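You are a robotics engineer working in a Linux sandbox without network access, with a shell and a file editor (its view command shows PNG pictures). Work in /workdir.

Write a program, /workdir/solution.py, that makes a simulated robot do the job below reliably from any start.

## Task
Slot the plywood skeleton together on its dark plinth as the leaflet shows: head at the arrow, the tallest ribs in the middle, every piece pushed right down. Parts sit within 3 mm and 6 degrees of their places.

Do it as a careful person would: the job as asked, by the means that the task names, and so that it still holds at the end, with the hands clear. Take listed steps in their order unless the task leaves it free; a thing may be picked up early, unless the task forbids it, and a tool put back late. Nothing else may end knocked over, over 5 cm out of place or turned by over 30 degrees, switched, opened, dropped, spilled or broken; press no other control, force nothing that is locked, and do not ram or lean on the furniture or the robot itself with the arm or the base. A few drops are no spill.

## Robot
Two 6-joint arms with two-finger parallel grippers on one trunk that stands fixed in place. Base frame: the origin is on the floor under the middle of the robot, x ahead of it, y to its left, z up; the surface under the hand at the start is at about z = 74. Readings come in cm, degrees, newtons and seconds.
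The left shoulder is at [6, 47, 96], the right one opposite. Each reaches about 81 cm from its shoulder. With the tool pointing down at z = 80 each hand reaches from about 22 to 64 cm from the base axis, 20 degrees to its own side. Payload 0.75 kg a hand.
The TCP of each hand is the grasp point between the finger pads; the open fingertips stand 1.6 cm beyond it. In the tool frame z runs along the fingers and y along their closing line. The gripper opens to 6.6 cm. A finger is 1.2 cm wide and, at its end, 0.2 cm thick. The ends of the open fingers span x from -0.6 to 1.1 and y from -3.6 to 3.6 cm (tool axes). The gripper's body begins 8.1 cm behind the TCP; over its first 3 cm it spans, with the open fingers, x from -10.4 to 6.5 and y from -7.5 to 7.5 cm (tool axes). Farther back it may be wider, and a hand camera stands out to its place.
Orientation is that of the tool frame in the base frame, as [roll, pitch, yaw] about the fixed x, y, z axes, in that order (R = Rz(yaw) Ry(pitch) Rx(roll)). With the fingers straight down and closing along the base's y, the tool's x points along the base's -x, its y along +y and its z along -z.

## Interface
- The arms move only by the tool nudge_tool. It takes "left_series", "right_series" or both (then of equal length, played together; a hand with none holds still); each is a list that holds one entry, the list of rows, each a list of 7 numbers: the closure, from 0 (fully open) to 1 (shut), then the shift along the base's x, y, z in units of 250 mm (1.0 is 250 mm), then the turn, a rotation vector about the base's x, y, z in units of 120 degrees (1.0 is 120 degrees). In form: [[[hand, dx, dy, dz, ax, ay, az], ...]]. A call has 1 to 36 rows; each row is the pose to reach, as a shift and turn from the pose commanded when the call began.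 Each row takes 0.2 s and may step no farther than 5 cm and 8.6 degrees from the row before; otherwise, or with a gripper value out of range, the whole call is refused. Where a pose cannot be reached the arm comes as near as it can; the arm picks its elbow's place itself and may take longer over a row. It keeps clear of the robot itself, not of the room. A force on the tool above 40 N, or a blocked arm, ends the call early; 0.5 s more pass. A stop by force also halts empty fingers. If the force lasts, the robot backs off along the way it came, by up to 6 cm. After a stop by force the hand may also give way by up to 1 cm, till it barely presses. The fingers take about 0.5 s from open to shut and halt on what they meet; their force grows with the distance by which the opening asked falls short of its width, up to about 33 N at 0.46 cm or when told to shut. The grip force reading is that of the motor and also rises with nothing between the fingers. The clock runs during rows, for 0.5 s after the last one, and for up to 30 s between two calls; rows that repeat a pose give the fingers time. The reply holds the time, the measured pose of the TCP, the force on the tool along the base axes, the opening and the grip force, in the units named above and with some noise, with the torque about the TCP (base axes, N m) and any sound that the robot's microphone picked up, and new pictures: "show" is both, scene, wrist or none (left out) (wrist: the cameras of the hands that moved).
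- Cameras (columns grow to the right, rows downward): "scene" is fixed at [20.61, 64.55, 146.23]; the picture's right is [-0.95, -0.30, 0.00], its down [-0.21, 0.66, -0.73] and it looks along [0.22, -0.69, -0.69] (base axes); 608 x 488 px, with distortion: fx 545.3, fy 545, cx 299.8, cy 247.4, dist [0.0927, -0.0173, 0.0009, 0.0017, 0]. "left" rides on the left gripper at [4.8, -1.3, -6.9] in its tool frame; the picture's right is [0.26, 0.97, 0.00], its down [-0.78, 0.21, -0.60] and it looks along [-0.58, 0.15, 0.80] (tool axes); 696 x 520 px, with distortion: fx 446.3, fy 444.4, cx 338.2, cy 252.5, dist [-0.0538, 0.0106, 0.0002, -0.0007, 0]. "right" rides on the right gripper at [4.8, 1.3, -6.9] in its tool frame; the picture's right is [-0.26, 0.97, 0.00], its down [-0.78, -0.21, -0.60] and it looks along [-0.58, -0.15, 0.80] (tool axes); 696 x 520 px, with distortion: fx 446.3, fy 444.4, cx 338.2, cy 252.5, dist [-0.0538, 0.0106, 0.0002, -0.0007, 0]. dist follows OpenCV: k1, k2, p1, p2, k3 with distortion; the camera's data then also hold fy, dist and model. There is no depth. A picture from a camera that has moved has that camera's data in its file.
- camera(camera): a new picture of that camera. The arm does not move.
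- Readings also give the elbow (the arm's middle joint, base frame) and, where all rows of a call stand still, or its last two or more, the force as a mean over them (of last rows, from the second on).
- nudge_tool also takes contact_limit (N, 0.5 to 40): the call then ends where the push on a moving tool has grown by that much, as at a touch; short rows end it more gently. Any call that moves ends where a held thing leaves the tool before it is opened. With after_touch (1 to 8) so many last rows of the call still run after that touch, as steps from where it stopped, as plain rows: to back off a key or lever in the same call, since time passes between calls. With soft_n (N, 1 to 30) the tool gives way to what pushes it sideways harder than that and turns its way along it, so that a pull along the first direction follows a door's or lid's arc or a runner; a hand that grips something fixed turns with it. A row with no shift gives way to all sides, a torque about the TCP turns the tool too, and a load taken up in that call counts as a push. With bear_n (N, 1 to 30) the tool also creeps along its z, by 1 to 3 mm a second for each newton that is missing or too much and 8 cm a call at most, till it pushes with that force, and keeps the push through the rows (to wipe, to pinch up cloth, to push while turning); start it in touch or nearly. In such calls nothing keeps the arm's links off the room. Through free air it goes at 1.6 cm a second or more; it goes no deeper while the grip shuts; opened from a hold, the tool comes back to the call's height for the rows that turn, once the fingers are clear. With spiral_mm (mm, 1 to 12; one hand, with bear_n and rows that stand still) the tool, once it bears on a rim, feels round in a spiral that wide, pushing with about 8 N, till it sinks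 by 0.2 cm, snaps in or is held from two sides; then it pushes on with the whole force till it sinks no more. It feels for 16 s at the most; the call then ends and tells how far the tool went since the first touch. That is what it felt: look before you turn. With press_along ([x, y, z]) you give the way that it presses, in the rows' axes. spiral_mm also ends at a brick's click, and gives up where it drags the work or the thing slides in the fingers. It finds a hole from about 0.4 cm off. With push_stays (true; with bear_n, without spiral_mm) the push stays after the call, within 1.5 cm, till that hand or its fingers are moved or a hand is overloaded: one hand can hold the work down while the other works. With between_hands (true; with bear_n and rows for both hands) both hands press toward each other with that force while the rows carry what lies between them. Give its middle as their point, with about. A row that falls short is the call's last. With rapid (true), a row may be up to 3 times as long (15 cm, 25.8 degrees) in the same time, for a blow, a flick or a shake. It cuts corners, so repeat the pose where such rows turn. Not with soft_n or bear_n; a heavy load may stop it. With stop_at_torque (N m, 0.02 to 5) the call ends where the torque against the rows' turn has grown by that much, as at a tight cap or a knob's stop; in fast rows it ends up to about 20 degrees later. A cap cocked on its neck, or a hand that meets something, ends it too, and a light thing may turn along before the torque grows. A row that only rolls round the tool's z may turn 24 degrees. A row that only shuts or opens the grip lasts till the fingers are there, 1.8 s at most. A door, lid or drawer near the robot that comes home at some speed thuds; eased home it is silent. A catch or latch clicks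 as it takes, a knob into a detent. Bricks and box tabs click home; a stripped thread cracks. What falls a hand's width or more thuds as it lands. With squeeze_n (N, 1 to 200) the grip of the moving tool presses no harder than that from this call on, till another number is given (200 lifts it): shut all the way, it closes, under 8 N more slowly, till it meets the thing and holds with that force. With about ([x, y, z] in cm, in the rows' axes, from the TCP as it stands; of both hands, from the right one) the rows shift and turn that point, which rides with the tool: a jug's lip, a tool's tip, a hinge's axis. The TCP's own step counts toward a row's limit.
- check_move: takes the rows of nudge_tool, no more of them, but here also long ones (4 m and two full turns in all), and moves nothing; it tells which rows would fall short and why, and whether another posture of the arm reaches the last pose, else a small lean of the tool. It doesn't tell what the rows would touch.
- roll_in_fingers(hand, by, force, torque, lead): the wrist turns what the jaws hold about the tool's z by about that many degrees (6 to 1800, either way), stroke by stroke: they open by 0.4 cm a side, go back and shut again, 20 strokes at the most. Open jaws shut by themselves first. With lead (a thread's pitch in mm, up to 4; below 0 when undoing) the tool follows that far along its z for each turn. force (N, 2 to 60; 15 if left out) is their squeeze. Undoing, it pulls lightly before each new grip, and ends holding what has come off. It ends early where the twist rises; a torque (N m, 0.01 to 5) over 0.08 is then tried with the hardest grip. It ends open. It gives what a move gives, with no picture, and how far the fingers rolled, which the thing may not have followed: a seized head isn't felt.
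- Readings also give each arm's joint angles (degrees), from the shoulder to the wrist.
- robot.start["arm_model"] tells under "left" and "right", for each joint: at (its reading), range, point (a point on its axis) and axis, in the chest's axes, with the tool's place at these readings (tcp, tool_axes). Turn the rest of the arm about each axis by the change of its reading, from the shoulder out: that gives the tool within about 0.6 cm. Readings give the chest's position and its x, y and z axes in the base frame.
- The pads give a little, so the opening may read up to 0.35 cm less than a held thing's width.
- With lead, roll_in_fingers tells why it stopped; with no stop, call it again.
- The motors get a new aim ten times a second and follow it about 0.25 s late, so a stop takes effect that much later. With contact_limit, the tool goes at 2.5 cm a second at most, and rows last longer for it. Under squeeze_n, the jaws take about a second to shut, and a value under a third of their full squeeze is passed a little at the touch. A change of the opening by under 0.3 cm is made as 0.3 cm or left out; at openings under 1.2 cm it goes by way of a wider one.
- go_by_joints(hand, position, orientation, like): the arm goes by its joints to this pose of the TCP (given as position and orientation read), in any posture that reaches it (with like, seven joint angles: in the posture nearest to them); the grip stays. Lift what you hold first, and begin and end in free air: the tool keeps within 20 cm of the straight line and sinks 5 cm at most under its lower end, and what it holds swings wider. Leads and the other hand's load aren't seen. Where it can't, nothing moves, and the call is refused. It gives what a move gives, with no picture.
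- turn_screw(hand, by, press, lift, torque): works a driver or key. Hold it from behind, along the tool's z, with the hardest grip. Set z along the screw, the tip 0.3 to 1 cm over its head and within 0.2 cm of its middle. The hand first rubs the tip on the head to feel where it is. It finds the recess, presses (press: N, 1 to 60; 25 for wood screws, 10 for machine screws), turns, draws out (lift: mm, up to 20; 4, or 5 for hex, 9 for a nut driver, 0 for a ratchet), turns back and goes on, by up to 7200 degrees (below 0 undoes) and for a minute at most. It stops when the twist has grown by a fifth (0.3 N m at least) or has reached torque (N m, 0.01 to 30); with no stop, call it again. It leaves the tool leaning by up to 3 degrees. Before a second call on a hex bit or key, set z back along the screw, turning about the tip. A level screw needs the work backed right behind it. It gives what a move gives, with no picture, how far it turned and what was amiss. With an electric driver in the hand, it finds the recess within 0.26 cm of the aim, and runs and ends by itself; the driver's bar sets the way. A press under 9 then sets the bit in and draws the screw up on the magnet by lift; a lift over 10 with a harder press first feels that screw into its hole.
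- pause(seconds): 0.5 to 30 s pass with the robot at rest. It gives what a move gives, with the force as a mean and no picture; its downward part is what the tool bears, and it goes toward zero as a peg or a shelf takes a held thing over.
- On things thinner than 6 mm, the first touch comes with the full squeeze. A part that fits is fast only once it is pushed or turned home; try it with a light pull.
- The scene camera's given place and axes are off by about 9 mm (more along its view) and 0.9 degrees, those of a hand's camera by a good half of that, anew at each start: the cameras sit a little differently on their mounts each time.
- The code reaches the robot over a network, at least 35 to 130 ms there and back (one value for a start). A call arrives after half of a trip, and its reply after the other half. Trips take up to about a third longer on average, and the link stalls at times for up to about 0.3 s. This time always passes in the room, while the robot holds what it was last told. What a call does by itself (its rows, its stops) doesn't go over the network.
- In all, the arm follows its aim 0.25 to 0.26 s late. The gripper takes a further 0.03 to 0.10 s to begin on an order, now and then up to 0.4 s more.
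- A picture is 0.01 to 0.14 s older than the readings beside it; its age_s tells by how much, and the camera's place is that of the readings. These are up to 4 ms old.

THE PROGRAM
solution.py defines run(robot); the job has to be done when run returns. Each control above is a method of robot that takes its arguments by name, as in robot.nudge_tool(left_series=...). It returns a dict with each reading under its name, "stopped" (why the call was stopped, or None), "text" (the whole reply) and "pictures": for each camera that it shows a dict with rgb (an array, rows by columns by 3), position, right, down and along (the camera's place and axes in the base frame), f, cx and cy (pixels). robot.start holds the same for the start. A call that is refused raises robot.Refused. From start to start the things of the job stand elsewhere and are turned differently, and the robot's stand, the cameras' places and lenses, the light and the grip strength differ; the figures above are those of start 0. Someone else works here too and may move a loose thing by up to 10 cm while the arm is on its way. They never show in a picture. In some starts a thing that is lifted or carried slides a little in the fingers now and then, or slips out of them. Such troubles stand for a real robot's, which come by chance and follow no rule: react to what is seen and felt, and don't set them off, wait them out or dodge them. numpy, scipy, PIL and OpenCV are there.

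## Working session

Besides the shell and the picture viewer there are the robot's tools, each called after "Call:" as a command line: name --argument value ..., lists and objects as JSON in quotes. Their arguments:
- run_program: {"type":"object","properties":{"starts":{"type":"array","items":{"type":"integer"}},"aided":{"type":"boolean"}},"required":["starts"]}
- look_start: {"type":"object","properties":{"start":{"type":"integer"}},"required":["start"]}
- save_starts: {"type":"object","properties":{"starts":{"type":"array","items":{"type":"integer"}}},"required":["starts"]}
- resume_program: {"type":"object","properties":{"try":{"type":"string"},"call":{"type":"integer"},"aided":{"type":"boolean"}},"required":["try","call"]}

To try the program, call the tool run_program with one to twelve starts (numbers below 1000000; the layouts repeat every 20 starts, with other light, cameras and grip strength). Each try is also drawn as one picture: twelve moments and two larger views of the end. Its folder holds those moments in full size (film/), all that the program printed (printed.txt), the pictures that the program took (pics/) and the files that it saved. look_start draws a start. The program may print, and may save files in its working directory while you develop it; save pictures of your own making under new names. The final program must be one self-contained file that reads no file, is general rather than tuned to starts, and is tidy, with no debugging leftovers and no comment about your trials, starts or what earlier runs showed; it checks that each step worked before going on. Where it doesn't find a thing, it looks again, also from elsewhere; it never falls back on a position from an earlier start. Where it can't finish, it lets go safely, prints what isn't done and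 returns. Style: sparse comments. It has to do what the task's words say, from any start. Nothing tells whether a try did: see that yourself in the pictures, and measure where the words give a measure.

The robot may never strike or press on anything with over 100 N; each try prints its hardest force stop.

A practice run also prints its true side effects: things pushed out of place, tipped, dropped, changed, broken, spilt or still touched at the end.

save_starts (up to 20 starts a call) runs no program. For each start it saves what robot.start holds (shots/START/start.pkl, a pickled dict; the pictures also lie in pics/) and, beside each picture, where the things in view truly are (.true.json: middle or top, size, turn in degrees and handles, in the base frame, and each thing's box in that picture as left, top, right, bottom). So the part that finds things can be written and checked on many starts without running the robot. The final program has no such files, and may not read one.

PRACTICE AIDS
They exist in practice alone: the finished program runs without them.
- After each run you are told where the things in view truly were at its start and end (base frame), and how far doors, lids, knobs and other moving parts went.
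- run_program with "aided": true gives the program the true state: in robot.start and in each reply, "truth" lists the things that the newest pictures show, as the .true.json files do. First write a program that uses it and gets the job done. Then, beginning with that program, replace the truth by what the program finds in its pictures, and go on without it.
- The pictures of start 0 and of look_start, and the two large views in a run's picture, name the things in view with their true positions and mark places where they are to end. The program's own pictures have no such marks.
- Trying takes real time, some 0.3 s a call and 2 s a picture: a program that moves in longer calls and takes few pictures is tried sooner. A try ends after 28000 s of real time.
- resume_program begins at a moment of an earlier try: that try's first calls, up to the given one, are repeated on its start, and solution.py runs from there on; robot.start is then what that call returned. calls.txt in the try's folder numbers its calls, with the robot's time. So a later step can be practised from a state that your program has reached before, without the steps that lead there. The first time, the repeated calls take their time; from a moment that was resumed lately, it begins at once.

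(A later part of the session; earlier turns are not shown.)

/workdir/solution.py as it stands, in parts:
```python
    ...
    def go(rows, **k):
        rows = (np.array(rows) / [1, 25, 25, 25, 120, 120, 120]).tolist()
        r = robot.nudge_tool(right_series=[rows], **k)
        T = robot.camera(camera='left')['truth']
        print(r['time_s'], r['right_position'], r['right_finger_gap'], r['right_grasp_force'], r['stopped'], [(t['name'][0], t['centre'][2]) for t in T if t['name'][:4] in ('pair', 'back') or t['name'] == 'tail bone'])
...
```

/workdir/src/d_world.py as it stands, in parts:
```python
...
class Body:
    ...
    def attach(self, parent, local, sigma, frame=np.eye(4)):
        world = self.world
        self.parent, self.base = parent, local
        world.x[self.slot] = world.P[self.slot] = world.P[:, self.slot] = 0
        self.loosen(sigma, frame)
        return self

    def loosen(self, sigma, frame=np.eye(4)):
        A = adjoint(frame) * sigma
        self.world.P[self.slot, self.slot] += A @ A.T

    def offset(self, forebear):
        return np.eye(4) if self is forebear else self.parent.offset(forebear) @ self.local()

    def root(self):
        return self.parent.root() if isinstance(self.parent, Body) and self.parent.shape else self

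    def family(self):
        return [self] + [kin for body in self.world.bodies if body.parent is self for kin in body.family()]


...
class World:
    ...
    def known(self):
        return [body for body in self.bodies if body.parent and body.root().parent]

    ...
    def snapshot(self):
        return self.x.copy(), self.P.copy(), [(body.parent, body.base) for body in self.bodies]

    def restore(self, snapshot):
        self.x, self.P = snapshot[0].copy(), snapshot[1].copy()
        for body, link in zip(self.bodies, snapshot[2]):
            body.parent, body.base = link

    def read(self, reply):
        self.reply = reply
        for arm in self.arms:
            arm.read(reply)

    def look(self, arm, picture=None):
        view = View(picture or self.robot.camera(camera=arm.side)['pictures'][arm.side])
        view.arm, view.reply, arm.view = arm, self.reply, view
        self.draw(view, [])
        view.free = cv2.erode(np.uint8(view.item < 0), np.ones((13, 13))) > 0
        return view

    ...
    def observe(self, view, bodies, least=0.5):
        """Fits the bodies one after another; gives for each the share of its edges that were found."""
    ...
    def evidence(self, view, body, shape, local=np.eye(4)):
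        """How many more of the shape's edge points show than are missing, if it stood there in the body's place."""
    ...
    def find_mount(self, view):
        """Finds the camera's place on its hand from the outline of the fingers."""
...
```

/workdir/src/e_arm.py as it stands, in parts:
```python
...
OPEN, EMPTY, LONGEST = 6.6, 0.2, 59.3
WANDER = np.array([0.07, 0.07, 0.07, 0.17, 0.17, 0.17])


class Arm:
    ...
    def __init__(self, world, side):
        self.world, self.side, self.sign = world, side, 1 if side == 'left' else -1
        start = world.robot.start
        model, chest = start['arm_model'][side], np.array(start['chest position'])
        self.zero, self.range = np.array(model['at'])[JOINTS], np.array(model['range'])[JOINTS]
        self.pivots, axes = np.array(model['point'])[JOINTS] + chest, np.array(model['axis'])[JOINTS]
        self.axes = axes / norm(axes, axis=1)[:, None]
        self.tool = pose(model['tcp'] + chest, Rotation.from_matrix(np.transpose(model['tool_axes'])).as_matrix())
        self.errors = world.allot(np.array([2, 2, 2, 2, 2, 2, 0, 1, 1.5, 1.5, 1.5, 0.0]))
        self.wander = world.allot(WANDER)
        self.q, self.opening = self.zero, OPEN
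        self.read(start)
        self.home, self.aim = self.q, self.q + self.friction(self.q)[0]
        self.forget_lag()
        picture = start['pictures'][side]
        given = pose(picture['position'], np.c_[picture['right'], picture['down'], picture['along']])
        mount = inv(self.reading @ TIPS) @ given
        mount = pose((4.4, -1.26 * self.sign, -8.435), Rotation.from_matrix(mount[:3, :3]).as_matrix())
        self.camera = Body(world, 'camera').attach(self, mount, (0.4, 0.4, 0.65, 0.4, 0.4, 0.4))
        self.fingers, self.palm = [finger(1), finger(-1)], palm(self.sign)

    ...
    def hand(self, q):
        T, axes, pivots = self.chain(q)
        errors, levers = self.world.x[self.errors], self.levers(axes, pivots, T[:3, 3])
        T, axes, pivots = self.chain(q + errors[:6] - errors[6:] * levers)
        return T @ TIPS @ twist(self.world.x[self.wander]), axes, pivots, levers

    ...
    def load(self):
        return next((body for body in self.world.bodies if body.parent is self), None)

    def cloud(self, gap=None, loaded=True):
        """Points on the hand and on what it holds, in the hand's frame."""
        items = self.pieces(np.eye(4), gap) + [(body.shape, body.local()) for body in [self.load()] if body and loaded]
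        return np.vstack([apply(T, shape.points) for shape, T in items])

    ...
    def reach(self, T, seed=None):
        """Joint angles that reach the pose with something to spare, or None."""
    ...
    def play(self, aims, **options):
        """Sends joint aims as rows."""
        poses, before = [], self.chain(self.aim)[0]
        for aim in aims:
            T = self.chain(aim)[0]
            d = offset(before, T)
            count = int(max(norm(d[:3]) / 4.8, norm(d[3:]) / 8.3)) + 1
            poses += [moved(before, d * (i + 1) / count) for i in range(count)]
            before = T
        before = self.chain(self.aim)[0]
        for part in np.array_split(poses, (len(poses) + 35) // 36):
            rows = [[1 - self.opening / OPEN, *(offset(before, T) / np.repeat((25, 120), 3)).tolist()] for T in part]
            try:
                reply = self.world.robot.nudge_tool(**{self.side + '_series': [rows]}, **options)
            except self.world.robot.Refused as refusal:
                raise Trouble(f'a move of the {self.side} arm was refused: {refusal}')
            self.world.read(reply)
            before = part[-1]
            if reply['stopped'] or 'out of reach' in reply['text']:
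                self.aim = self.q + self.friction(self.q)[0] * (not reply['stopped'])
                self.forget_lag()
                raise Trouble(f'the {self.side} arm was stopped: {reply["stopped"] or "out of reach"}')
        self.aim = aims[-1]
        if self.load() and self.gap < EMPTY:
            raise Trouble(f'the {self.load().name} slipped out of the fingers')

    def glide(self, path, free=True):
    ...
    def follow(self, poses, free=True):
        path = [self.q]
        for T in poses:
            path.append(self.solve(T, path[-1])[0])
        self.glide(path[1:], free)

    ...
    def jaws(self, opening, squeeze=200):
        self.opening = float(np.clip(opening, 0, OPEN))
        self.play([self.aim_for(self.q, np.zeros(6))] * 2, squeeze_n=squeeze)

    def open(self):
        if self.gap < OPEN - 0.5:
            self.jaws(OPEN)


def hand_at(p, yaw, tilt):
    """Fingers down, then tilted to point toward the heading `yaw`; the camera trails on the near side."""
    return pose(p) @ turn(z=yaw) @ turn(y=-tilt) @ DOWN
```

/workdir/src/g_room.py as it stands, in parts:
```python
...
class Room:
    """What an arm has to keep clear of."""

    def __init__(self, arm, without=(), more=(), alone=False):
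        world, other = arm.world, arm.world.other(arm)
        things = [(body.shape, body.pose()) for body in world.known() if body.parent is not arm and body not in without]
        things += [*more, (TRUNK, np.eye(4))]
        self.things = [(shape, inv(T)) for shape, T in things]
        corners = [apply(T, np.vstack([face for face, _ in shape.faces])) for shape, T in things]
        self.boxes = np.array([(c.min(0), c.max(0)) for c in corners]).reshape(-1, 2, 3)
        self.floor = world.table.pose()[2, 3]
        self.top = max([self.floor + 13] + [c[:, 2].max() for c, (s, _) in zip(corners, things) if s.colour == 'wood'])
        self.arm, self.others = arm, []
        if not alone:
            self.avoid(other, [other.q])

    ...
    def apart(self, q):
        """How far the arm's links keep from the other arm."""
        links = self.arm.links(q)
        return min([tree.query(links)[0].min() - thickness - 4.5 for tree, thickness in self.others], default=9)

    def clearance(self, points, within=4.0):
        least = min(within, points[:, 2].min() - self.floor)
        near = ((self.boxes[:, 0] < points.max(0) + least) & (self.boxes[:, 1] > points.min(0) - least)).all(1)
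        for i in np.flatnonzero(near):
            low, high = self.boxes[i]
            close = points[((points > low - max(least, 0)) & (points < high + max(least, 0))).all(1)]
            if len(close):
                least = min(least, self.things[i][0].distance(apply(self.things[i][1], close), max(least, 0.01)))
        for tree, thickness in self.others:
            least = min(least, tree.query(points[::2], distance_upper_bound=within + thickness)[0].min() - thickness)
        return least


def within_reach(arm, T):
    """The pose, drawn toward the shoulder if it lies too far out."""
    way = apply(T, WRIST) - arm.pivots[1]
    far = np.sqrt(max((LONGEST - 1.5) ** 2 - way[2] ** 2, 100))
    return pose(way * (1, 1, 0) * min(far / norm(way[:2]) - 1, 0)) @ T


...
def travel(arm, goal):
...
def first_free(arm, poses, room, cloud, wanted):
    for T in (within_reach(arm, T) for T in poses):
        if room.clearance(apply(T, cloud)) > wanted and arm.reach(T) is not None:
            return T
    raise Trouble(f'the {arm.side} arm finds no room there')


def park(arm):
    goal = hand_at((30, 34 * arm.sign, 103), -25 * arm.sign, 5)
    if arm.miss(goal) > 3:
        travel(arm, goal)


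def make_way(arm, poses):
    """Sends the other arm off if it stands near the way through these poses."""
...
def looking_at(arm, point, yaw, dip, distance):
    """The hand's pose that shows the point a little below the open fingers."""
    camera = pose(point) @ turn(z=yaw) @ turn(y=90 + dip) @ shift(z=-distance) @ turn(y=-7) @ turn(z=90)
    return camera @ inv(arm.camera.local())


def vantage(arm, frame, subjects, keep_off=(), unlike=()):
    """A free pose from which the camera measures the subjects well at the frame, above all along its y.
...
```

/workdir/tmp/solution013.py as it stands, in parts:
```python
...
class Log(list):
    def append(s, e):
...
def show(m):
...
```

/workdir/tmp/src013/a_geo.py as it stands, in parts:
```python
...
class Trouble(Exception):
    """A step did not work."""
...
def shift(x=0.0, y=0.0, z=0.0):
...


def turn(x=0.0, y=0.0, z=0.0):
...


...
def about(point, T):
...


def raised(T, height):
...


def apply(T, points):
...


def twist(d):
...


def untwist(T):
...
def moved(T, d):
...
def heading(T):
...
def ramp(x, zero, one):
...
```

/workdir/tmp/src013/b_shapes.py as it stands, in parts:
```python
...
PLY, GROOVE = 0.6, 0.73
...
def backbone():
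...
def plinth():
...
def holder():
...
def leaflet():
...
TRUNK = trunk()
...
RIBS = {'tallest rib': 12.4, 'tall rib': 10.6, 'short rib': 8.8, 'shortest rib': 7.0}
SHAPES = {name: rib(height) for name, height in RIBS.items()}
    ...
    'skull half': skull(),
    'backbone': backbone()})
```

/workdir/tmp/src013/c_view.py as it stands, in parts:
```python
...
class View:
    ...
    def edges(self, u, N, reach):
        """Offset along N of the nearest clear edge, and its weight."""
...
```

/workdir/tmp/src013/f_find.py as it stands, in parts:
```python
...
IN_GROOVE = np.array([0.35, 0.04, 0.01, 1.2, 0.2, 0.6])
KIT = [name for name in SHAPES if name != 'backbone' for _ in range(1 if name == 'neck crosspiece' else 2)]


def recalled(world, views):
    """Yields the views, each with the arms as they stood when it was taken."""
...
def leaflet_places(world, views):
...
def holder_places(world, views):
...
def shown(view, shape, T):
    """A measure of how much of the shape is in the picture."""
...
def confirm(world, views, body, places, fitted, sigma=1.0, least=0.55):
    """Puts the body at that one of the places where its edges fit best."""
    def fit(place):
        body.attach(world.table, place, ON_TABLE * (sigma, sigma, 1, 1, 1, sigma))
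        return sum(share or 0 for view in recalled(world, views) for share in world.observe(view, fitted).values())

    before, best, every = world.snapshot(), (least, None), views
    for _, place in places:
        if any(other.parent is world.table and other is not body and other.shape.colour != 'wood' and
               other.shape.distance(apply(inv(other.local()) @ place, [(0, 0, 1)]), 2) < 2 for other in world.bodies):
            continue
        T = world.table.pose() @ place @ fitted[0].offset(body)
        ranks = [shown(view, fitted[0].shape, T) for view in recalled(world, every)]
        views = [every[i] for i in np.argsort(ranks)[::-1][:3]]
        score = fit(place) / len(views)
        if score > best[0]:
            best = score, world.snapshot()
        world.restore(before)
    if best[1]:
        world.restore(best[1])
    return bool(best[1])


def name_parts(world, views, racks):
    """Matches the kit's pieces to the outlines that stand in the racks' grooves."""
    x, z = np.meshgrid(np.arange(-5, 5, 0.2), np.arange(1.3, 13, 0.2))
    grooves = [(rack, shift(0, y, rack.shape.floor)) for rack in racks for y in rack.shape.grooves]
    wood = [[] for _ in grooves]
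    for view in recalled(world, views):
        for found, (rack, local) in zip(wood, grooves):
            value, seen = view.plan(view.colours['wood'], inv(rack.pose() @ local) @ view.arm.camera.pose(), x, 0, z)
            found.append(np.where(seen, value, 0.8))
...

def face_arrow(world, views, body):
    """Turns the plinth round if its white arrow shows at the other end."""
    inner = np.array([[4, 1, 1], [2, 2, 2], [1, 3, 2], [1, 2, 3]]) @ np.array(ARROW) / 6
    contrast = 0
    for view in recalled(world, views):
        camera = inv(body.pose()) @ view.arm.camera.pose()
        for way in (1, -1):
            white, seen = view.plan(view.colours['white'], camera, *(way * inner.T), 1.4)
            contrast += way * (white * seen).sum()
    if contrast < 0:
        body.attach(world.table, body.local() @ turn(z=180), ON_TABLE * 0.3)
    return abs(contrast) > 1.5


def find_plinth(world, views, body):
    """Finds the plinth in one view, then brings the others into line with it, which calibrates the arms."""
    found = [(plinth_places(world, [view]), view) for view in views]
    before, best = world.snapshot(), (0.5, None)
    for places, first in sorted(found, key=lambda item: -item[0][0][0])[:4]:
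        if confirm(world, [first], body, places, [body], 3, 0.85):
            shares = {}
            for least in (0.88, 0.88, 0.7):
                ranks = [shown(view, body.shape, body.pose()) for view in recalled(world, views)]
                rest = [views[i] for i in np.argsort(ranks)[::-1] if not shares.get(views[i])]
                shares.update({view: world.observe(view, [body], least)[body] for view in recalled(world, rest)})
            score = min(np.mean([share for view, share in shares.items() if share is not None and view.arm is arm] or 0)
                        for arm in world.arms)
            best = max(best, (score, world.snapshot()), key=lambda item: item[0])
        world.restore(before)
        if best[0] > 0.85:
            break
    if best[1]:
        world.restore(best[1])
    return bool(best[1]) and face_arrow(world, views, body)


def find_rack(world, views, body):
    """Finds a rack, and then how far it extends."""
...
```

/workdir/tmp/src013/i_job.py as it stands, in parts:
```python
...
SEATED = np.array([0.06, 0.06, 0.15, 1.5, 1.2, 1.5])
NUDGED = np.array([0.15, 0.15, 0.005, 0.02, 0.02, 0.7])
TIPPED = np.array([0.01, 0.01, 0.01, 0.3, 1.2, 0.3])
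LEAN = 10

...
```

View /workdir/start0/pics/000_scene.png

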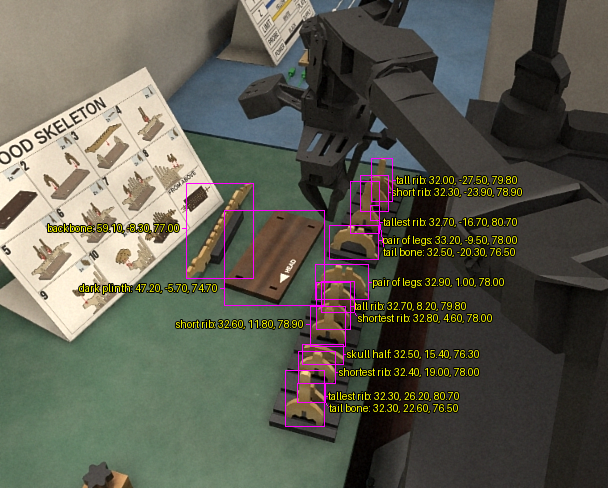

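```bash
cd /workdir; cp -r src tmp/src_c5a; python - <<'EOF'
import re
def sub(path, a, b, n=1):
    s=open(path).read(); assert s.count(a)>=1, (path,a); open(path,'w').write(s.replace(a,b) if n==0 else s.replace(a,b,n))

# ---- arm
sub('src/e_arm.py', """        if self.load() and self.gap < EMPTY:
            raise Trouble(f'the {self.load().name} slipped out of the fingers')
""", """        if (part := self.load()) and self.gap < EMPTY:
            part.parent = None
            raise Trouble(f'the {part.name} slipped out of the fingers')
""")
sub('src/e_arm.py', """    def cloud(self, gap=None, loaded=True):""", """    def hold(self, part, local):
        part.attach(self, local, IN_HAND, inv(local))

    def cloud(self, gap=None, loaded=True):""")
sub('src/e_arm.py', """WANDER = np.array([0.07, 0.07, 0.07, 0.17, 0.17, 0.17])
""", """WANDER = np.array([0.07, 0.07, 0.07, 0.17, 0.17, 0.17])
IN_HAND = np.array([0.15, 0.05, 0.15, 1.5, 2.5, 1.8])
""")
sub('src/e_arm.py', "self.q, self.opening = self.zero, OPEN\n", "self.q, self.opening, self.mount_found = self.zero, OPEN, False\n")
sub('src/d_world.py', """        view.arm, view.reply, arm.view = arm, self.reply, view
""", """        view.arm, view.reply, arm.view = arm, self.reply, view
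        arm.mount_found = arm.mount_found or self.find_mount(view)
""")

# ---- find
s=open('src/f_find.py').read()
a=s.index('def name_parts'); b=s.index('def face_arrow')
s=s[:a]+'''def best_views(world, views, shape, T, count):
    ranks = [shown(view, shape, T) for view in recalled(world, views)]
    return [views[i] for i in np.argsort(ranks)[::-1][:count]]


def refit(world, views, bodies):
    """Fits the bodies in all the views; gives those that do not fit where they should show."""
    shares = [world.observe(view, bodies) for view in recalled(world, views)]
    return [body for body in bodies if np.mean([s[body] for s in shares if s[body] is not None] or 1) < 0.3]


def still_there(world, views, body):
    if body.parent:
        body.loosen(NUDGED * 2)
    return bool(body.parent) and not refit(world, best_views(world, views, body.shape, body.pose(), 4), [body])


def weigh(world, views, part):
    """Fits the piece, and gives the evidence that it is there."""
    vote = 0
    for view in recalled(world, views):
        world.observe(view, [part], 0.4)
        vote += world.evidence(view, part, part.shape)
    return vote


def name_parts(world, views, racks, parts):
    """Matches the pieces to the outlines that stand in the racks' grooves."""
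    x, z = np.meshgrid(np.arange(-5, 5, 0.2), np.arange(1.3, 13, 0.2))
    grooves = [(rack, shift(0, y, rack.shape.floor)) for rack in racks for y in rack.shape.grooves]
    wood = [[] for _ in grooves]
    for view in recalled(world, views):
        for found, (rack, local) in zip(wood, grooves):
            value, seen = view.plan(view.colours['wood'], inv(rack.pose() @ local) @ view.arm.camera.pose(), x, 0, z)
            found.append(np.where(seen, value, 0.8))
    wood = [np.sort(found, 0)[:2].mean(0) - 0.5 for found in wood]

    def mask(name, way, along):
        corners = (SHAPES[name].outline * (way, 1) + (along + 5, -1.3)) / 0.2
        return cv2.fillPoly(np.zeros(x.shape, np.uint8), [np.round(corners * 16).astype(np.int32)], 1, shift=4)

    def stand(part, g, s):
        (rack, local), (way, along) = grooves[g], stands[s]
        part.attach(rack, local @ shift(along) @ turn(z=180 * (way < 0)), IN_GROOVE)

    names = np.array([part.name for part in parts])
    stands = [(way, along) for way in (1, -1) for along in np.arange(-2.4, 2.5, 0.2)]
    scores = {name: np.einsum('gij,sij->gs', wood, [mask(name, *stand) for stand in stands]) for name in sorted(set(names))}
    table = np.array([scores[name].max(1) for name in names])
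    tenants = {g: parts[k] for g, k in zip(*linear_sum_assignment(-table.T))}
    for g, part in tenants.items():
        stand(part, g, scores[part.name][g].argmax())
    refit(world, views, list(tenants.values()))

    # The outlines overlap, so the likelier names are then weighed by their edges.
    before, votes, ways = world.snapshot(), np.full(table.shape, -999.0), {}
    for g, part in tenants.items():
        best = best_views(world, views, part.shape, part.pose(), 5)
        for name in (name for name in scores if name == part.name or scores[name][g].max() > table[:, g].max() - 60):
            part.shape = SHAPES[name]
            halves = np.arange(len(stands)).reshape(2, -1)[:1 + (name not in SYMMETRIC)]
            for s in (half[scores[name][g, half].argmax()] for half in halves):
                stand(part, g, s)
                ways[name, g] = max(ways.get((name, g), (-999, 0)), (weigh(world, best, part), s))
                votes[names == name, g] = ways[name, g][0]
                world.restore(before)
        part.shape = SHAPES[part.name]
    for part in parts:
        part.parent = None
    for g, k in zip(*linear_sum_assignment(-np.maximum(votes, 0).T)):
        if votes[k, g] > 0:
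            stand(parts[k], g, ways[names[k], g][1])
    refit(world, views, [part for part in parts if part.parent])
    return votes, table


'''+s[b:]
s=s.replace('''        T = world.table.pose() @ place @ fitted[0].offset(body)
        ranks = [shown(view, fitted[0].shape, T) for view in recalled(world, every)]
        views = [every[i] for i in np.argsort(ranks)[::-1][:3]]
''','''        views = best_views(world, every, fitted[0].shape, world.table.pose() @ place @ fitted[0].offset(body), 3)
''')
s=s.replace('''                ranks = [shown(view, body.shape, body.pose()) for view in recalled(world, views)]
                rest = [views[i] for i in np.argsort(ranks)[::-1] if not shares.get(views[i])]
''','''                rest = [view for view in best_views(world, views, body.shape, body.pose(), None) if not shares.get(view)]
''')
s=s.replace('''KIT = [name for name in SHAPES if name != 'backbone' for _ in range(1 if name == 'neck crosspiece' else 2)]
''','''NUDGED = np.array([0.15, 0.15, 0.005, 0.02, 0.02, 0.7])
SEATED = np.array([0.06, 0.06, 0.15, 1.5, 1.2, 1.5])
''')
open('src/f_find.py','w').write(s)
sub('src/b_shapes.py', """    'backbone': backbone()})
""", """    'backbone': backbone()})
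SYMMETRIC = set(SHAPES) - {'backbone', 'skull half'}
""")
EOF
cat > src/h_plan.py <<'EOF'
# ---------------------------------------------------------------- places and grips

class Place:
    """Where a piece is to sit on a base. It first meets something `lead` above that, near its point `seat`."""

    def __init__(self, name, base, nominal, seat, lead, supports=()):
        self.name, self.base, self.nominal, self.lead, self.supports = name, base, nominal, lead, supports
        self.seat, self.part = np.array([0, 0, seat]), None
        self.overhangs = bool(supports) and abs(nominal[0, 3]) > 9

    def pose(self):
        shifts = []
        for support in self.supports:
            joint = apply(inv(support.nominal) @ self.nominal, self.seat) * (1, 0, 1)
            shifts.append(apply(support.part.offset(self.base), joint) - apply(support.nominal, joint))
        return self.base.pose() @ pose(np.mean(shifts or [np.zeros(3)], 0)) @ self.nominal

    def fill(self, part):
        """Takes the piece to sit here. From the backbone on, the skeleton's pieces go with one another."""
        parent = self.supports[0].part if len(self.supports) == 1 else self.base
        self.part = part.attach(parent, inv(parent.pose()) @ self.pose(), SEATED * 1.5, pose(self.seat))
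        for legs in self.supports if len(self.supports) == 2 else ():
            legs.part.attach(part, inv(part.pose()) @ legs.part.pose(), SEATED, shift(z=5.5))

    def vacate(self):
        for body in self.part.family()[::-1]:
            body.attach(self.base, body.offset(self.base), SEATED)
        self.part = None

    def error(self, part):
        return untwist(about(-self.seat, inv(self.pose()) @ part.pose()))

    def takes(self, part):
        error = self.error(part)
        return abs(error[2]) < 0.3 and norm(error[:2]) < 0.35 and norm(error[3:]) < 6.5


def leaflet_steps(base):
    def across(name, x, z, seat, lead, supports=()):
        return Place(name, base, shift(x, 0, z) @ turn(z=90), seat, lead, supports)

    legs = [across('pair of legs', x, 0.5, 0, 0.9) for x in (-9, 9)]
    spine = [Place('backbone', base, shift(z=5), 1, 2.6, legs)]
    ribs = [[across(name, way * x, 4, 3.6, 2.8, spine) for way in (-1, 1)] for name, x in zip(RIBS, (1, 3, 5, 7))]
    tails = [across('tail bone', x, z, 1.5, 2.8, spine) for x, z in ((14, 4.2), (11.6, 5.2))]
    neck = [across('neck crosspiece', -13.4, 7.2, 1.4, 2.4, spine)]
    skulls = [Place('skull half', base, shift(-13.4, y, 7.6), 1.4, 2.4, neck) for y in (-1.4, 1.4)]
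    return [legs, spine, *ribs, tails[:1], tails[1:], neck, skulls]


def free_grooves(part, racks):
    middle = (part.shape.outline[:, 0].max() + part.shape.outline[:, 0].min()) / 2
    places = []
    for rack in racks:
        shape = rack.shape
        taken = [body.local()[1, 3] for body in part.world.bodies if body.parent is rack and body is not part]
        places += [Place(part.name, rack, shift(0, y, shape.floor) @ turn(z=yaw) @ shift(-middle), 0, shape.top - shape.floor)
                   for y in shape.grooves if all(abs(y - other) > 1 for other in taken)
                   for yaw in (0, 180)[:1 + (part.name not in SYMMETRIC)]]
    return places


# Spots to grip, in the piece's plane: x, z, the width across its edges (0: by its faces) and a cost.
SPOTS = {name: [(0, height - 1.5, 1.35, 0) if height > 8 else (0, height - 0.75, 0, 1.2),
                (0, height - 1.3, 0, 0.6), (1.5, 3.6, 0, 0.9), (1.9, 2.8, 0, 1.1)] for name, height in RIBS.items()}
SPOTS.update({'pair of legs': [(0, 4.2, 0, 0), (1.8, 4.2, 0, 0.6)],
              'backbone': [(x, 2.05, 0, (x / 6) ** 2) for x in (0, 2, -2, 4, -4, 6, -6)],
              'tail bone': [(0, 3.1, 0, 0), (1.1, 1, 0, 0.8)],
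              'neck crosspiece': [(0, 1.4, 5, 0), (1.5, 1, 0, 0.8)],
              'skull half': [(-1.3, 2, 0, 0), (-0.3, 2.7, 0, 0.6), (-2.9, 1.9, 0, 0.8)]})


class Grip:
    """The hand's pose in the piece's frame, and the side from which it comes.

    A leaning hand turns the piece square to its pads.
    """

    def __init__(self, held, width, cost, lean=0, away=(0, 0, 1)):
        self.held, self.local, self.width, self.cost, self.away = held, held @ turn(x=lean), width, cost, np.array(away)
        self.opening, self.release = min(width + 1.3, OPEN), width + 0.65

    def backed(self, distance):
        return pose(self.away * distance) @ self.local


def upright_grips(name):
    leans = (0, 5, -5, 10, -10, 15, -15) if name == 'backbone' else (0,)
    for (x, z, width, cost), yaw, tilt, lean in itertools.product(SPOTS[name], (0, 180), range(0, 61, 5), leans):
        for side in (1, -1) if name in SYMMETRIC and x else (1,):
            held = hand_at((side * x, 0, z), yaw + 90 * (width > 0), tilt)
            yield Grip(held, width or PLY, cost + (tilt / 45) ** 2 + (lean / 7) ** 2, lean)


class Move:
    """One arm takes a piece with a grip and brings it to a place, perhaps turned round."""

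    def __init__(self, arm, part, grip, place, flip, cost):
        self.arm, self.part, self.grip, self.place, self.flip, self.cost = arm, part, grip, place, flip, cost


def best_move(arm, part, start, places, grips, room=None):
    """The cheapest way for the arm to bring the piece to one of the places, from the start pose or from its hand."""
    flips = [np.eye(4)] + [turn(z=180)] * (part.name in SYMMETRIC)
    targets = [(place, flip, place.pose() @ flip) for place in places for flip in flips]
    options = []
    for grip in grips:
        first = [start @ grip.backed(h) for h in (0, 2.5) if start is not None]
        far = max(map(arm.stretch, first), default=0)
        for place, flip, target in targets if far < LONGEST + 2 else ():
            second = [raised(target @ grip.held, h) for h in (0.15, place.lead + 1.2)]
            stretch = max(far, *map(arm.stretch, second))
            way = second[0][:3, 3] - arm.pivots[1]
            easy = hand_at(way, np.arctan2(way[1], way[0]) / RAD, 20)
            if stretch < LONGEST + 2:
                twisted = max(norm(offset(easy, T)[3:]) for T in first[:1] + second[:1])
                cost = grip.cost + ramp(stretch, 54, 62) ** 2 * 1.5 + (twisted / 130) ** 2
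                options.append((Move(arm, part, grip, place, flip, cost), first, second))
    empty, best, seen = Room(arm, [part], alone=True), None, {}
    room = room or Room(arm, alone=True, moved={part: start} if start is not None else {})
    for move, first, second in sorted(options, key=lambda option: option[0].cost):
        limit = best.cost if best else 9
        if move.cost > limit:
            break
        if move.grip not in seen:
            cloud = arm.cloud(move.grip.opening, False)
            free = min((room.clearance(apply(T, cloud), 0.6) for T in first), default=0.6)
            seen[move.grip] = free if free > 0.2 and all(room.admits(T) for T in first) else -1
        free = seen[move.grip]
        if free > 0.2:
            cloud = arm.cloud(move.grip.release, False)
            free = min(free, *(empty.clearance(apply(T, cloud), 0.6) for T in second))
        move.cost += 3 * (0.6 - free) + 6 * max(0.1 - free, 0)
        if free > -0.15 and move.cost < limit and all(empty.admits(T) for T in second):
            best = move
    return best


def plan(world, parts, places, racks):
    """The moves that bring one of the pieces to one of the places, by way of a free groove if need be."""
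    def direct(part, start):
        moves = (best_move(arm, part, start, places, upright_grips(part.name)) for arm in world.arms)
        return [move for move in moves if move]

    plans = [[move] for part in parts for move in direct(part, part.pose())]
    for part in parts if min([moves[0].cost for moves in plans], default=9) > 3.5 else ():
        for groove in sorted(free_grooves(part, racks), key=lambda groove: abs(groove.pose()[1, 3]))[:6]:
            for last in direct(part, groove.pose()):
                first = best_move(world.other(last.arm), part, part.pose(), [groove], upright_grips(part.name))
                plans += [[first, last]] if first else []
    if not plans:
        raise Trouble(f'no arm can bring the {places[0].name} to its place')
    return min(plans, key=lambda moves: sum(move.cost + 1 for move in moves))


EOF
python - <<'EOF'
def sub(path, a, b, n=1):
    s=open(path).read(); assert s.count(a)>=1, (path,a); open(path,'w').write(s.replace(a,b,n))
import os; os.chdir('/workdir')
sub('src/g_room.py', '''    def __init__(self, arm, without=(), more=(), alone=False):
        world, other = arm.world, arm.world.other(arm)
        things = [(body.shape, body.pose()) for body in world.known() if body.parent is not arm and body not in without]
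        things += [*more, (TRUNK, np.eye(4))]
''', '''    def __init__(self, arm, without=(), alone=False, moved=()):
        world, other = arm.world, arm.world.other(arm)
        poses = {body: body.pose() for body in world.known() if body.parent is not arm and body not in without}
        poses.update(moved)
        things = [(body.shape, T) for body, T in poses.items()] + [(TRUNK, np.eye(4))]
''')
sub('src/g_room.py', '''    def clearance(self, points, within=4.0):''', '''    def admits(self, T, spare=0):
        """Whether the arm reaches the pose with its links clear of the other arm."""
        return (q := self.arm.reach(T)) is not None and self.apart(q) > spare

    def clearance(self, points, within=4.0):''')
sub('src/g_room.py', '''            if P[unknown, 2].min(initial=999) > room.floor + 13 and room.clearance(P, 2.1) > 2 and \\
                    (q := arm.reach(T)) is not None and room.apart(q) > 2:
''', '''            if P[unknown, 2].min(initial=999) > room.floor + 13 and room.clearance(P, 2.1) > 2 and room.admits(T, 2):
''')
EOF
cat dev/lib.py
```

```text
import glob,pickle,sys,time
exec(''.join(open(f).read() for f in sorted(glob.glob('/workdir/src/[a-y]_*.py'))),globals())
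sys.path.insert(0,'/workdir/dev')
from sheet import sheet
np.set_printoptions(precision=2,suppress=True,linewidth=170)
def overlay(world,view,scale=1.0,crop=None,bodies=None,gamma=.75):
    scene=world.known();world.draw(view,scene);C=inv(view.arm.camera.pose())
    im=cv2.resize((255*(view.rgb/255.)**gamma).astype(np.uint8),None,fx=scale,fy=scale,interpolation=cv2.INTER_CUBIC if scale>1 else cv2.INTER_AREA);U=[]
    for i,b in enumerate(scene):
        M=C@b.pose();P=view.samples(b.shape,M,i,3/min(scale,1))[0];u=view.pixels(apply(M,P))
        for x,y in np.round((u+.5)*scale-.5).astype(int): im[y,x]=(0,255,255) if b.shape.colour=='wood' else (255,0,255)
        if crop is not None and b in crop:U.append(u*scale)
    if U and len(np.vstack(U)):
        U=np.vstack(U);a=np.maximum(U.min(0)-30,0).astype(int);b=(U.max(0)+30).astype(int);im=im[a[1]:b[1],a[0]:b[0]]
    return np.ascontiguousarray(im[::-1,::-1])
exec(open('/workdir/dev/rec.py').read(),globals())
def load(run): return [(n,k,_unpack(r)) for n,k,r in read_log(f'/workdir/runs/{run}/log.pkl')]
```

```bash
cd /workdir; cat > src/j_job.py <<'EOF'
# ---------------------------------------------------------------- the job

# Places of the left hand for a look over the table, with heading and tilt; the right hand mirrors them.
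SURVEY = [((36, 12, 101), -30, -5), ((19, 12, 102), -15, 8), ((19, 32, 102), -15, 8), ((33, 44, 102), -100, 10),
          ((50, 26, 98), -100, 5)]
TRIES = 10


class Job:
    def __init__(self, robot):
        self.world = world = World(robot)
        self.plinth, self.holder = world.add('plinth', plinth()), world.add('holder', holder())
        self.leaflet = world.add('leaflet', leaflet())
        self.racks = [world.add('rack', rack(7)) for _ in range(2)]
        self.steps = leaflet_steps(self.plinth)
        self.places = [place for step in self.steps for place in step]
        self.parts = [world.add(place.name, SHAPES[place.name]) for place in self.places]
        self.spine = next(part for part in self.parts if part.name == 'backbone')
        self.random = np.random.default_rng(0)
        for arm in world.arms:
            world.look(arm, robot.start['pictures'][arm.side])

    def loose(self):
        return [part for part in self.parts if all(place.part is not part for place in self.places)]

    def due(self):
        """The free places of the leaflet's first unfinished step."""
        return next(filter(None, ([place for place in step if not place.part] for step in self.steps)), [])

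    def grooves(self, part):
        return free_grooves(part, [self.holder] if part is self.spine else self.racks)

    def look_from(self, arm, poses, stray):
        views = []
        park(self.world.other(arm))
        for T in poses:
            T = moved(T, self.random.uniform(-1, 1, 6) * (4, 6, 1, 0, 0, 15) * stray)
            if arm.reach(T) is not None:
                travel(arm, T)
                arm.open()
                views.append(self.world.look(arm))
        return views

    def look_round(self, stray):
        return [view for arm in self.world.arms for view in self.look_from(
            arm, [hand_at((x, y * arm.sign, z), yaw * arm.sign, tilt) for (x, y, z), yaw, tilt in SURVEY], stray)]

    def look_along(self, body, stray):
        T = body.pose()
        arm = min(self.world.arms, key=lambda arm: arm.stretch(T))
        poses = [looking_at(arm, apply(T, (0, end * body.shape.width / 4, 3)), heading(T) + way * 60, 58, 29)
                 for way, end in ((1, 1), (1, -1), (-1, -1), (-1, 1))]
        return self.look_from(arm, poses, stray / 2)

    def take_stock(self, stray):
        """Finds out where everything is."""
        world, loose = self.world, self.loose()
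        views = self.look_round(stray)
        for part in loose:
            part.parent = None
        if not (still_there(world, views, self.plinth) or find_plinth(world, views, self.plinth)):
            raise Trouble('the plinth was not found')
        for body in self.racks:
            body.parent = body.parent if still_there(world, views, body) else None
        if not all(body.parent or find_rack(world, views, body) for body in self.racks):
            raise Trouble('a rack was not found')
        if self.spine in loose:
            self.spine.attach(self.holder, shift(z=self.holder.shape.floor), IN_GROOVE)
            if not confirm(world, views, self.holder, holder_places(world, views), [self.spine]):
                self.spine.parent = None
        if not self.leaflet.parent:
            confirm(world, views, self.leaflet, leaflet_places(world, views), [self.leaflet])
        refit(world, views, [body for body in world.known() if body is not self.leaflet])
        self.check(views)
        racked = [part for part in self.loose() if not part.parent and part is not self.spine]
        if racked:
            views += [view for body in self.racks[::-1] for view in self.look_along(body, stray)]
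            name_parts(world, views, self.racks, racked)
        for part in self.loose():
            if not part.parent:
                raise Trouble(f'the {part.name} was not found')

    def check(self, views):
        """Gives the places whose pieces do not sit, and vacates those that bear nothing."""
        filled = [place for place in self.places if place.part]
        for place in filled:
            place.part.loosen(SEATED, pose(place.seat))
        gone = refit(self.world, views, self.plinth.family())
        faults = [place for place in filled if place.part in gone or not place.takes(place.part)]
        for place in faults[::-1]:
            if not any(other.part and place in other.supports for other in self.places):
                part = place.part
                place.vacate()
                part.parent = None if part in gone else part.parent
        return faults

    def stow(self):
        """Empties the hands: what they hold goes back into a groove, or else onto the table."""
        for arm in self.world.arms:
            if not arm.load() and not arm.opening:
                arm.jaws(arm.gap + 1)
        for arm in self.world.arms:
            if part := arm.load():
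                try:
                    arm.jaws(0)
                    move = best_move(arm, part, None, self.grooves(part), [Grip(inv(part.local()), arm.gap, 0)])
                    if move:
                        Fitting(move).run()
                except Trouble as trouble:
                    print(f'Trouble while putting back: {trouble}.')
            if arm.load():
                lay_down(arm)

    def build(self):
        while places := self.due():
            parts = [part for part in self.loose() if part.name == places[0].name]
            for move in plan(self.world, parts, places, self.racks):
                pick(move)
                Fitting(move).run()

    def inspect(self):
        views = []
        for arm in self.world.arms:
            park(self.world.other(arm))
            poses = []
            for x in (-11, 11):
                frame = self.plinth.pose() @ shift(x, 0, 7) @ turn(z=90)
                poses.append(vantage(arm, frame, [self.plinth.family()], unlike=poses))
            views += self.look_from(arm, poses, 0)
        return self.check(views)

    def work(self):
        """Gives what is left undone."""
        for attempt in range(TRIES):
            try:
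                self.stow()
                self.take_stock(attempt > 0)
                self.build()
                faults = self.inspect()
                if not self.due():
                    return [f'the {place.name} does not sit right' for place in faults]
            except Trouble as trouble:
                print(f'Trouble: {trouble}.')
        return [f'the {place.name} is not in its place' for place in self.places if not place.part] or ['the last check']

    def leave(self):
        for step in (self.stow, *(lambda arm=arm: park(arm) for arm in self.world.arms)):
            try:
                step()
            except Trouble as trouble:
                print(f'Trouble while leaving: {trouble}.')


def run(robot):
    job = Job(robot)
    undone = job.work()
    job.leave()
    print('Not done: ' + '; '.join(undone) + '.' if undone else 'The skeleton is complete.')
EOF
cat > src/i_job.py <<'EOF'
# ---------------------------------------------------------------- taking and fitting pieces

TIPPED = np.array([0.01, 0.01, 0.01, 0.3, 1.2, 0.3])
LEAN = 10


def see(arm, base, part, doubt, frame=np.eye(4)):
    """Takes a picture and fits the base with what stands on it, and then the piece, more loosely if need be."""
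    world, view = arm.world, arm.world.look(arm)
    bodies = [body for body in base.family() if body is not part] + [part]
    for body in bodies:
        body.loosen(NUDGED * 0.05 if body is base else SEATED * 0.1)
    shares = world.observe(view, bodies)
    for factor in (1, 3):
        if shares[part] == 0:
            before = world.snapshot()
            part.loosen(doubt * factor, frame)
            shares.update(world.observe(view, [part], 0.65))
            if not shares[part]:
                world.restore(before)
    return shares


def pick(move):
    arm, part, grip, base = move.arm, move.part, move.grip, move.part.root()

    def hand(distance):
        return part.pose() @ grip.backed(distance)

    make_way(arm, [hand(0)])
    travel(arm, first_free(arm, map(hand, np.arange(4, 30, 1.5)), Room(arm), arm.cloud(OPEN), 2))
    arm.open()
    base.loosen(NUDGED)
    part.loosen(IN_GROOVE * (0.3, 1, 1, 1, 1, 1))
    shares = see(arm, base, part, SEATED * 1.5)
    if not (shares[base] or shares[part]) or shares[part] == 0:
        raise Trouble(f'the {part.name} is not where it was')
    arm.jaws(grip.opening)
    travel(arm, hand(2.5))
    arm.settle(hand(2.5), 0.2, tries=2)
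    arm.move(hand(0.05), 0.7)
    arm.settle(hand(0), 0.13, tries=3)
    arm.jaws(0)
    if not -0.4 < arm.gap - grip.width < 0.25:
        raise Trouble(f'the fingers did not close on the {part.name}')
    slip = untwist(inv(arm.pose()) @ hand(0)) * (1, 0, 1, 0, 1, 0)
    arm.hold(part, twist(slip) @ inv(grip.held))
    arm.move(raised(arm.pose(), 3.2), 0.6)
    base.loosen(NUDGED)


def lay_down(arm):
    """Lowers the load onto a free spot of the table and lets it go."""
    room, cloud, here = Room(arm), arm.cloud(), arm.pose()
    height = here[2, 3] + room.floor + 0.15 - apply(here, cloud)[:, 2].min()
    room.floor -= 20
    spots = [pose((x, y, height), here[:3, :3]) for x in range(34, 57, 3) for y in range(-24, 25, 3)]
    for T in sorted(spots, key=lambda T: -room.clearance(apply(T, cloud), 8)):
        if room.admits(T) and room.admits(raised(T, 3)):
            travel(arm, raised(T, 3))
            arm.move(T, 0.5, False)
            arm.load().parent = None
            return arm.jaws(arm.gap + 2)
    raise Trouble(f'the {arm.side} arm finds no spot to put its load down')


class Fitting:
    """Sets a held piece into its place, while the other hand's camera watches."""

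    def __init__(self, move):
        self.move, self.arm, self.part, self.place = move, move.arm, move.part, move.place
        self.world, self.base, self.lead = move.arm.world, move.place.base, move.place.lead
        self.watcher, self.vantages = self.world.other(self.arm), []
        T = self.place.pose()
        self.way = np.sign(T[:3, 1] @ (self.arm.pivots[1] - T[:3, 3]))
        self.slant = (0, 0) if self.place.supports else (-0.28, LEAN)

    def hand(self, lift, aside=0.0, lean=0.0):
        leaning = about((0, self.way * PLY / 2, 0), turn(x=-self.way * lean))
        return self.place.pose() @ shift(0, self.way * aside, lift) @ leaning @ inv(self.part.local())

    def error(self):
        return self.place.error(self.part) * (1, self.way, 1, 1, 1, 1)

    def settle(self, goal, tries, free=True):
        self.arm.settle(goal, 0.08, apply(self.part.local(), self.place.seat), tries, free)

    def see(self, arm):
        return see(arm, self.base, self.part, IN_HAND * 2, inv(self.part.local()))

    def look(self):
        """Looks after a touch; gives the piece's shift and turn from its place."""
        self.base.loosen(NUDGED)
        self.part.loosen(IN_HAND, inv(self.part.local()))
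        self.world.P[self.arm.wander, self.arm.wander] += np.diag(WANDER ** 2)
        for support in self.place.supports:
            support.part.loosen(SEATED, pose(support.seat))
        if self.place.overhangs:
            spine = next(body for body in self.base.family() if body.name == 'backbone')
            spine.loosen(TIPPED, shift(9 * np.sign(self.place.nominal[0, 3]), 0, -4))
        self.see(self.watcher)
        return self.error()

    def arrive(self):
        poses = [self.hand(self.lead + h, *self.slant) for h in np.arange(1.5, 30)]
        above = first_free(self.arm, poses, Room(self.arm, alone=True), self.arm.cloud(), 0.9)
        make_way(self.arm, [above])
        travel(self.arm, above)

    def watch(self, poses=()):
        """Brings the other camera to a place that it has not had yet."""
        frame = self.place.pose() @ pose(self.place.seat + (0, 0, min(self.lead, 1)))
        others = [body for body in self.base.family() if body is not self.part]
        self.vantages.append(vantage(self.watcher, frame, [[self.part], others], poses, self.vantages))
        travel(self.watcher, self.vantages[-1])
        self.watcher.open()
        self.base.loosen(NUDGED)

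    def sight(self):
        for _ in range(3):
            self.watch([self.hand(min(self.lead, 1.5), *self.slant), self.hand(self.lead, *self.slant), self.hand(0)])
            self.see(self.arm)
            shares = self.see(self.watcher)
            if shares.pop(self.part) and np.mean([share for share in shares.values() if share is not None] or 0) > 0.4:
                return
        raise Trouble(f'the {self.part.name} or its place does not show where it should')

    def hover(self):
        self.arm.move(self.hand(self.lead + 0.45, *self.slant))
        self.see(self.arm)
        self.see(self.watcher)
        self.settle(self.hand(self.lead + 0.4, *self.slant), 5)

    def into_slot(self, aside):
        self.arm.move(self.hand(1.7), 0.4, False)
        self.look()
        self.settle(self.hand(1.6, aside), 3, False)
        if not self.place.overhangs:
            self.arm.move(self.hand(0.1, aside), 0.3, False)
            return self.look()[2] < 0.6
        self.arm.jaws(0, 1)  # held this lightly, a blocked piece slides in the fingers rather than tip the skeleton
        for lift in (0.75, 0.55, 0.35, 0.15):
            self.arm.move(self.hand(min(lift, self.error()[2] - 0.05), aside * (lift > 0.6)), 0.2, False)
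            expected, height = self.error()[2], self.look()[2]
            if height < 0.25 or height > max(expected + 0.15, 0.85):
                break
        return height < 0.6

    def into_mortise(self):
        """Leans the piece so that its lower edge dips in, slides it to the far wall and rights it there."""
        def glide(*stations):
            self.arm.follow([self.hand(self.lead + z, y, lean) for y, z, lean in stations], False)

        glide(*((y, z, LEAN) for y, z in ((-0.28, 0.1), (-0.26, -0.15), (-0.1, -0.3), (0.15, -0.4), (0.4, -0.45))))
        push = 0.4
        while (error := self.look())[1] < -0.07 and push < 1:
            push += 0.3
            glide((push, -0.45, LEAN))
        if abs(error[0]) > (0.22 if self.base.name == 'plinth' else 1.5) or abs(error[1]) > 0.2:
            return False
        glide(*((push * k, z, lean) for k, z, lean in
                ((1, -0.5, 8), (0.9, -0.55, 6), (0.8, -0.6, 4), (0.7, -0.7, 2), (0.5, -0.8, 0), (0.2, -0.9, 0))))
        return self.look()[2] < self.lead - 0.3

    def let_go(self):
        arm, part, place = self.arm, self.part, self.place
        if not place.overhangs:
            arm.move(self.hand(-0.3), 0.3, False)
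        back = (part.pose() @ self.move.flip)[:3, :3] @ self.move.grip.away
        place.fill(part)
        arm.jaws(self.move.grip.release)
        arm.move(within_reach(arm, pose(3 * back) @ arm.pose()), 0.7)
        self.base.loosen(NUDGED)
        for again in range(3):
            if again:
                park(arm)
                self.watch()
                part.loosen(SEATED, pose(place.seat))
            if see(self.watcher, self.base, part, SEATED * 2, pose(place.seat))[part] and place.takes(part):
                return
        place.vacate()
        raise Trouble(f'the {part.name} does not sit in its place')

    def run(self):
        arm = self.arm
        arm.hold(self.part, self.part.local() @ self.move.flip)
        self.arrive()
        for attempt, aside in enumerate((0, 0, 0.2, -0.2, 0, 0.3, -0.3, 0)):
            if attempt in (0, 1, 4):
                self.sight()
            self.hover()
            if self.into_slot(aside) if self.place.supports else self.into_mortise():
                return self.let_go()
            arm.jaws(0)
            arm.move(raised(arm.pose(), self.lead + 0.5 - self.error()[2]), 0.5, False)
        raise Trouble(f'the {self.part.name} does not go in')


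EOF
git -C /workdir status 2>/dev/null | head -1; ls src
```

```text
a_geo.py
b_shapes.py
c_view.py
d_world.py
e_arm.py
f_find.py
g_room.py
h_plan.py
i_job.py
j_job.py
```

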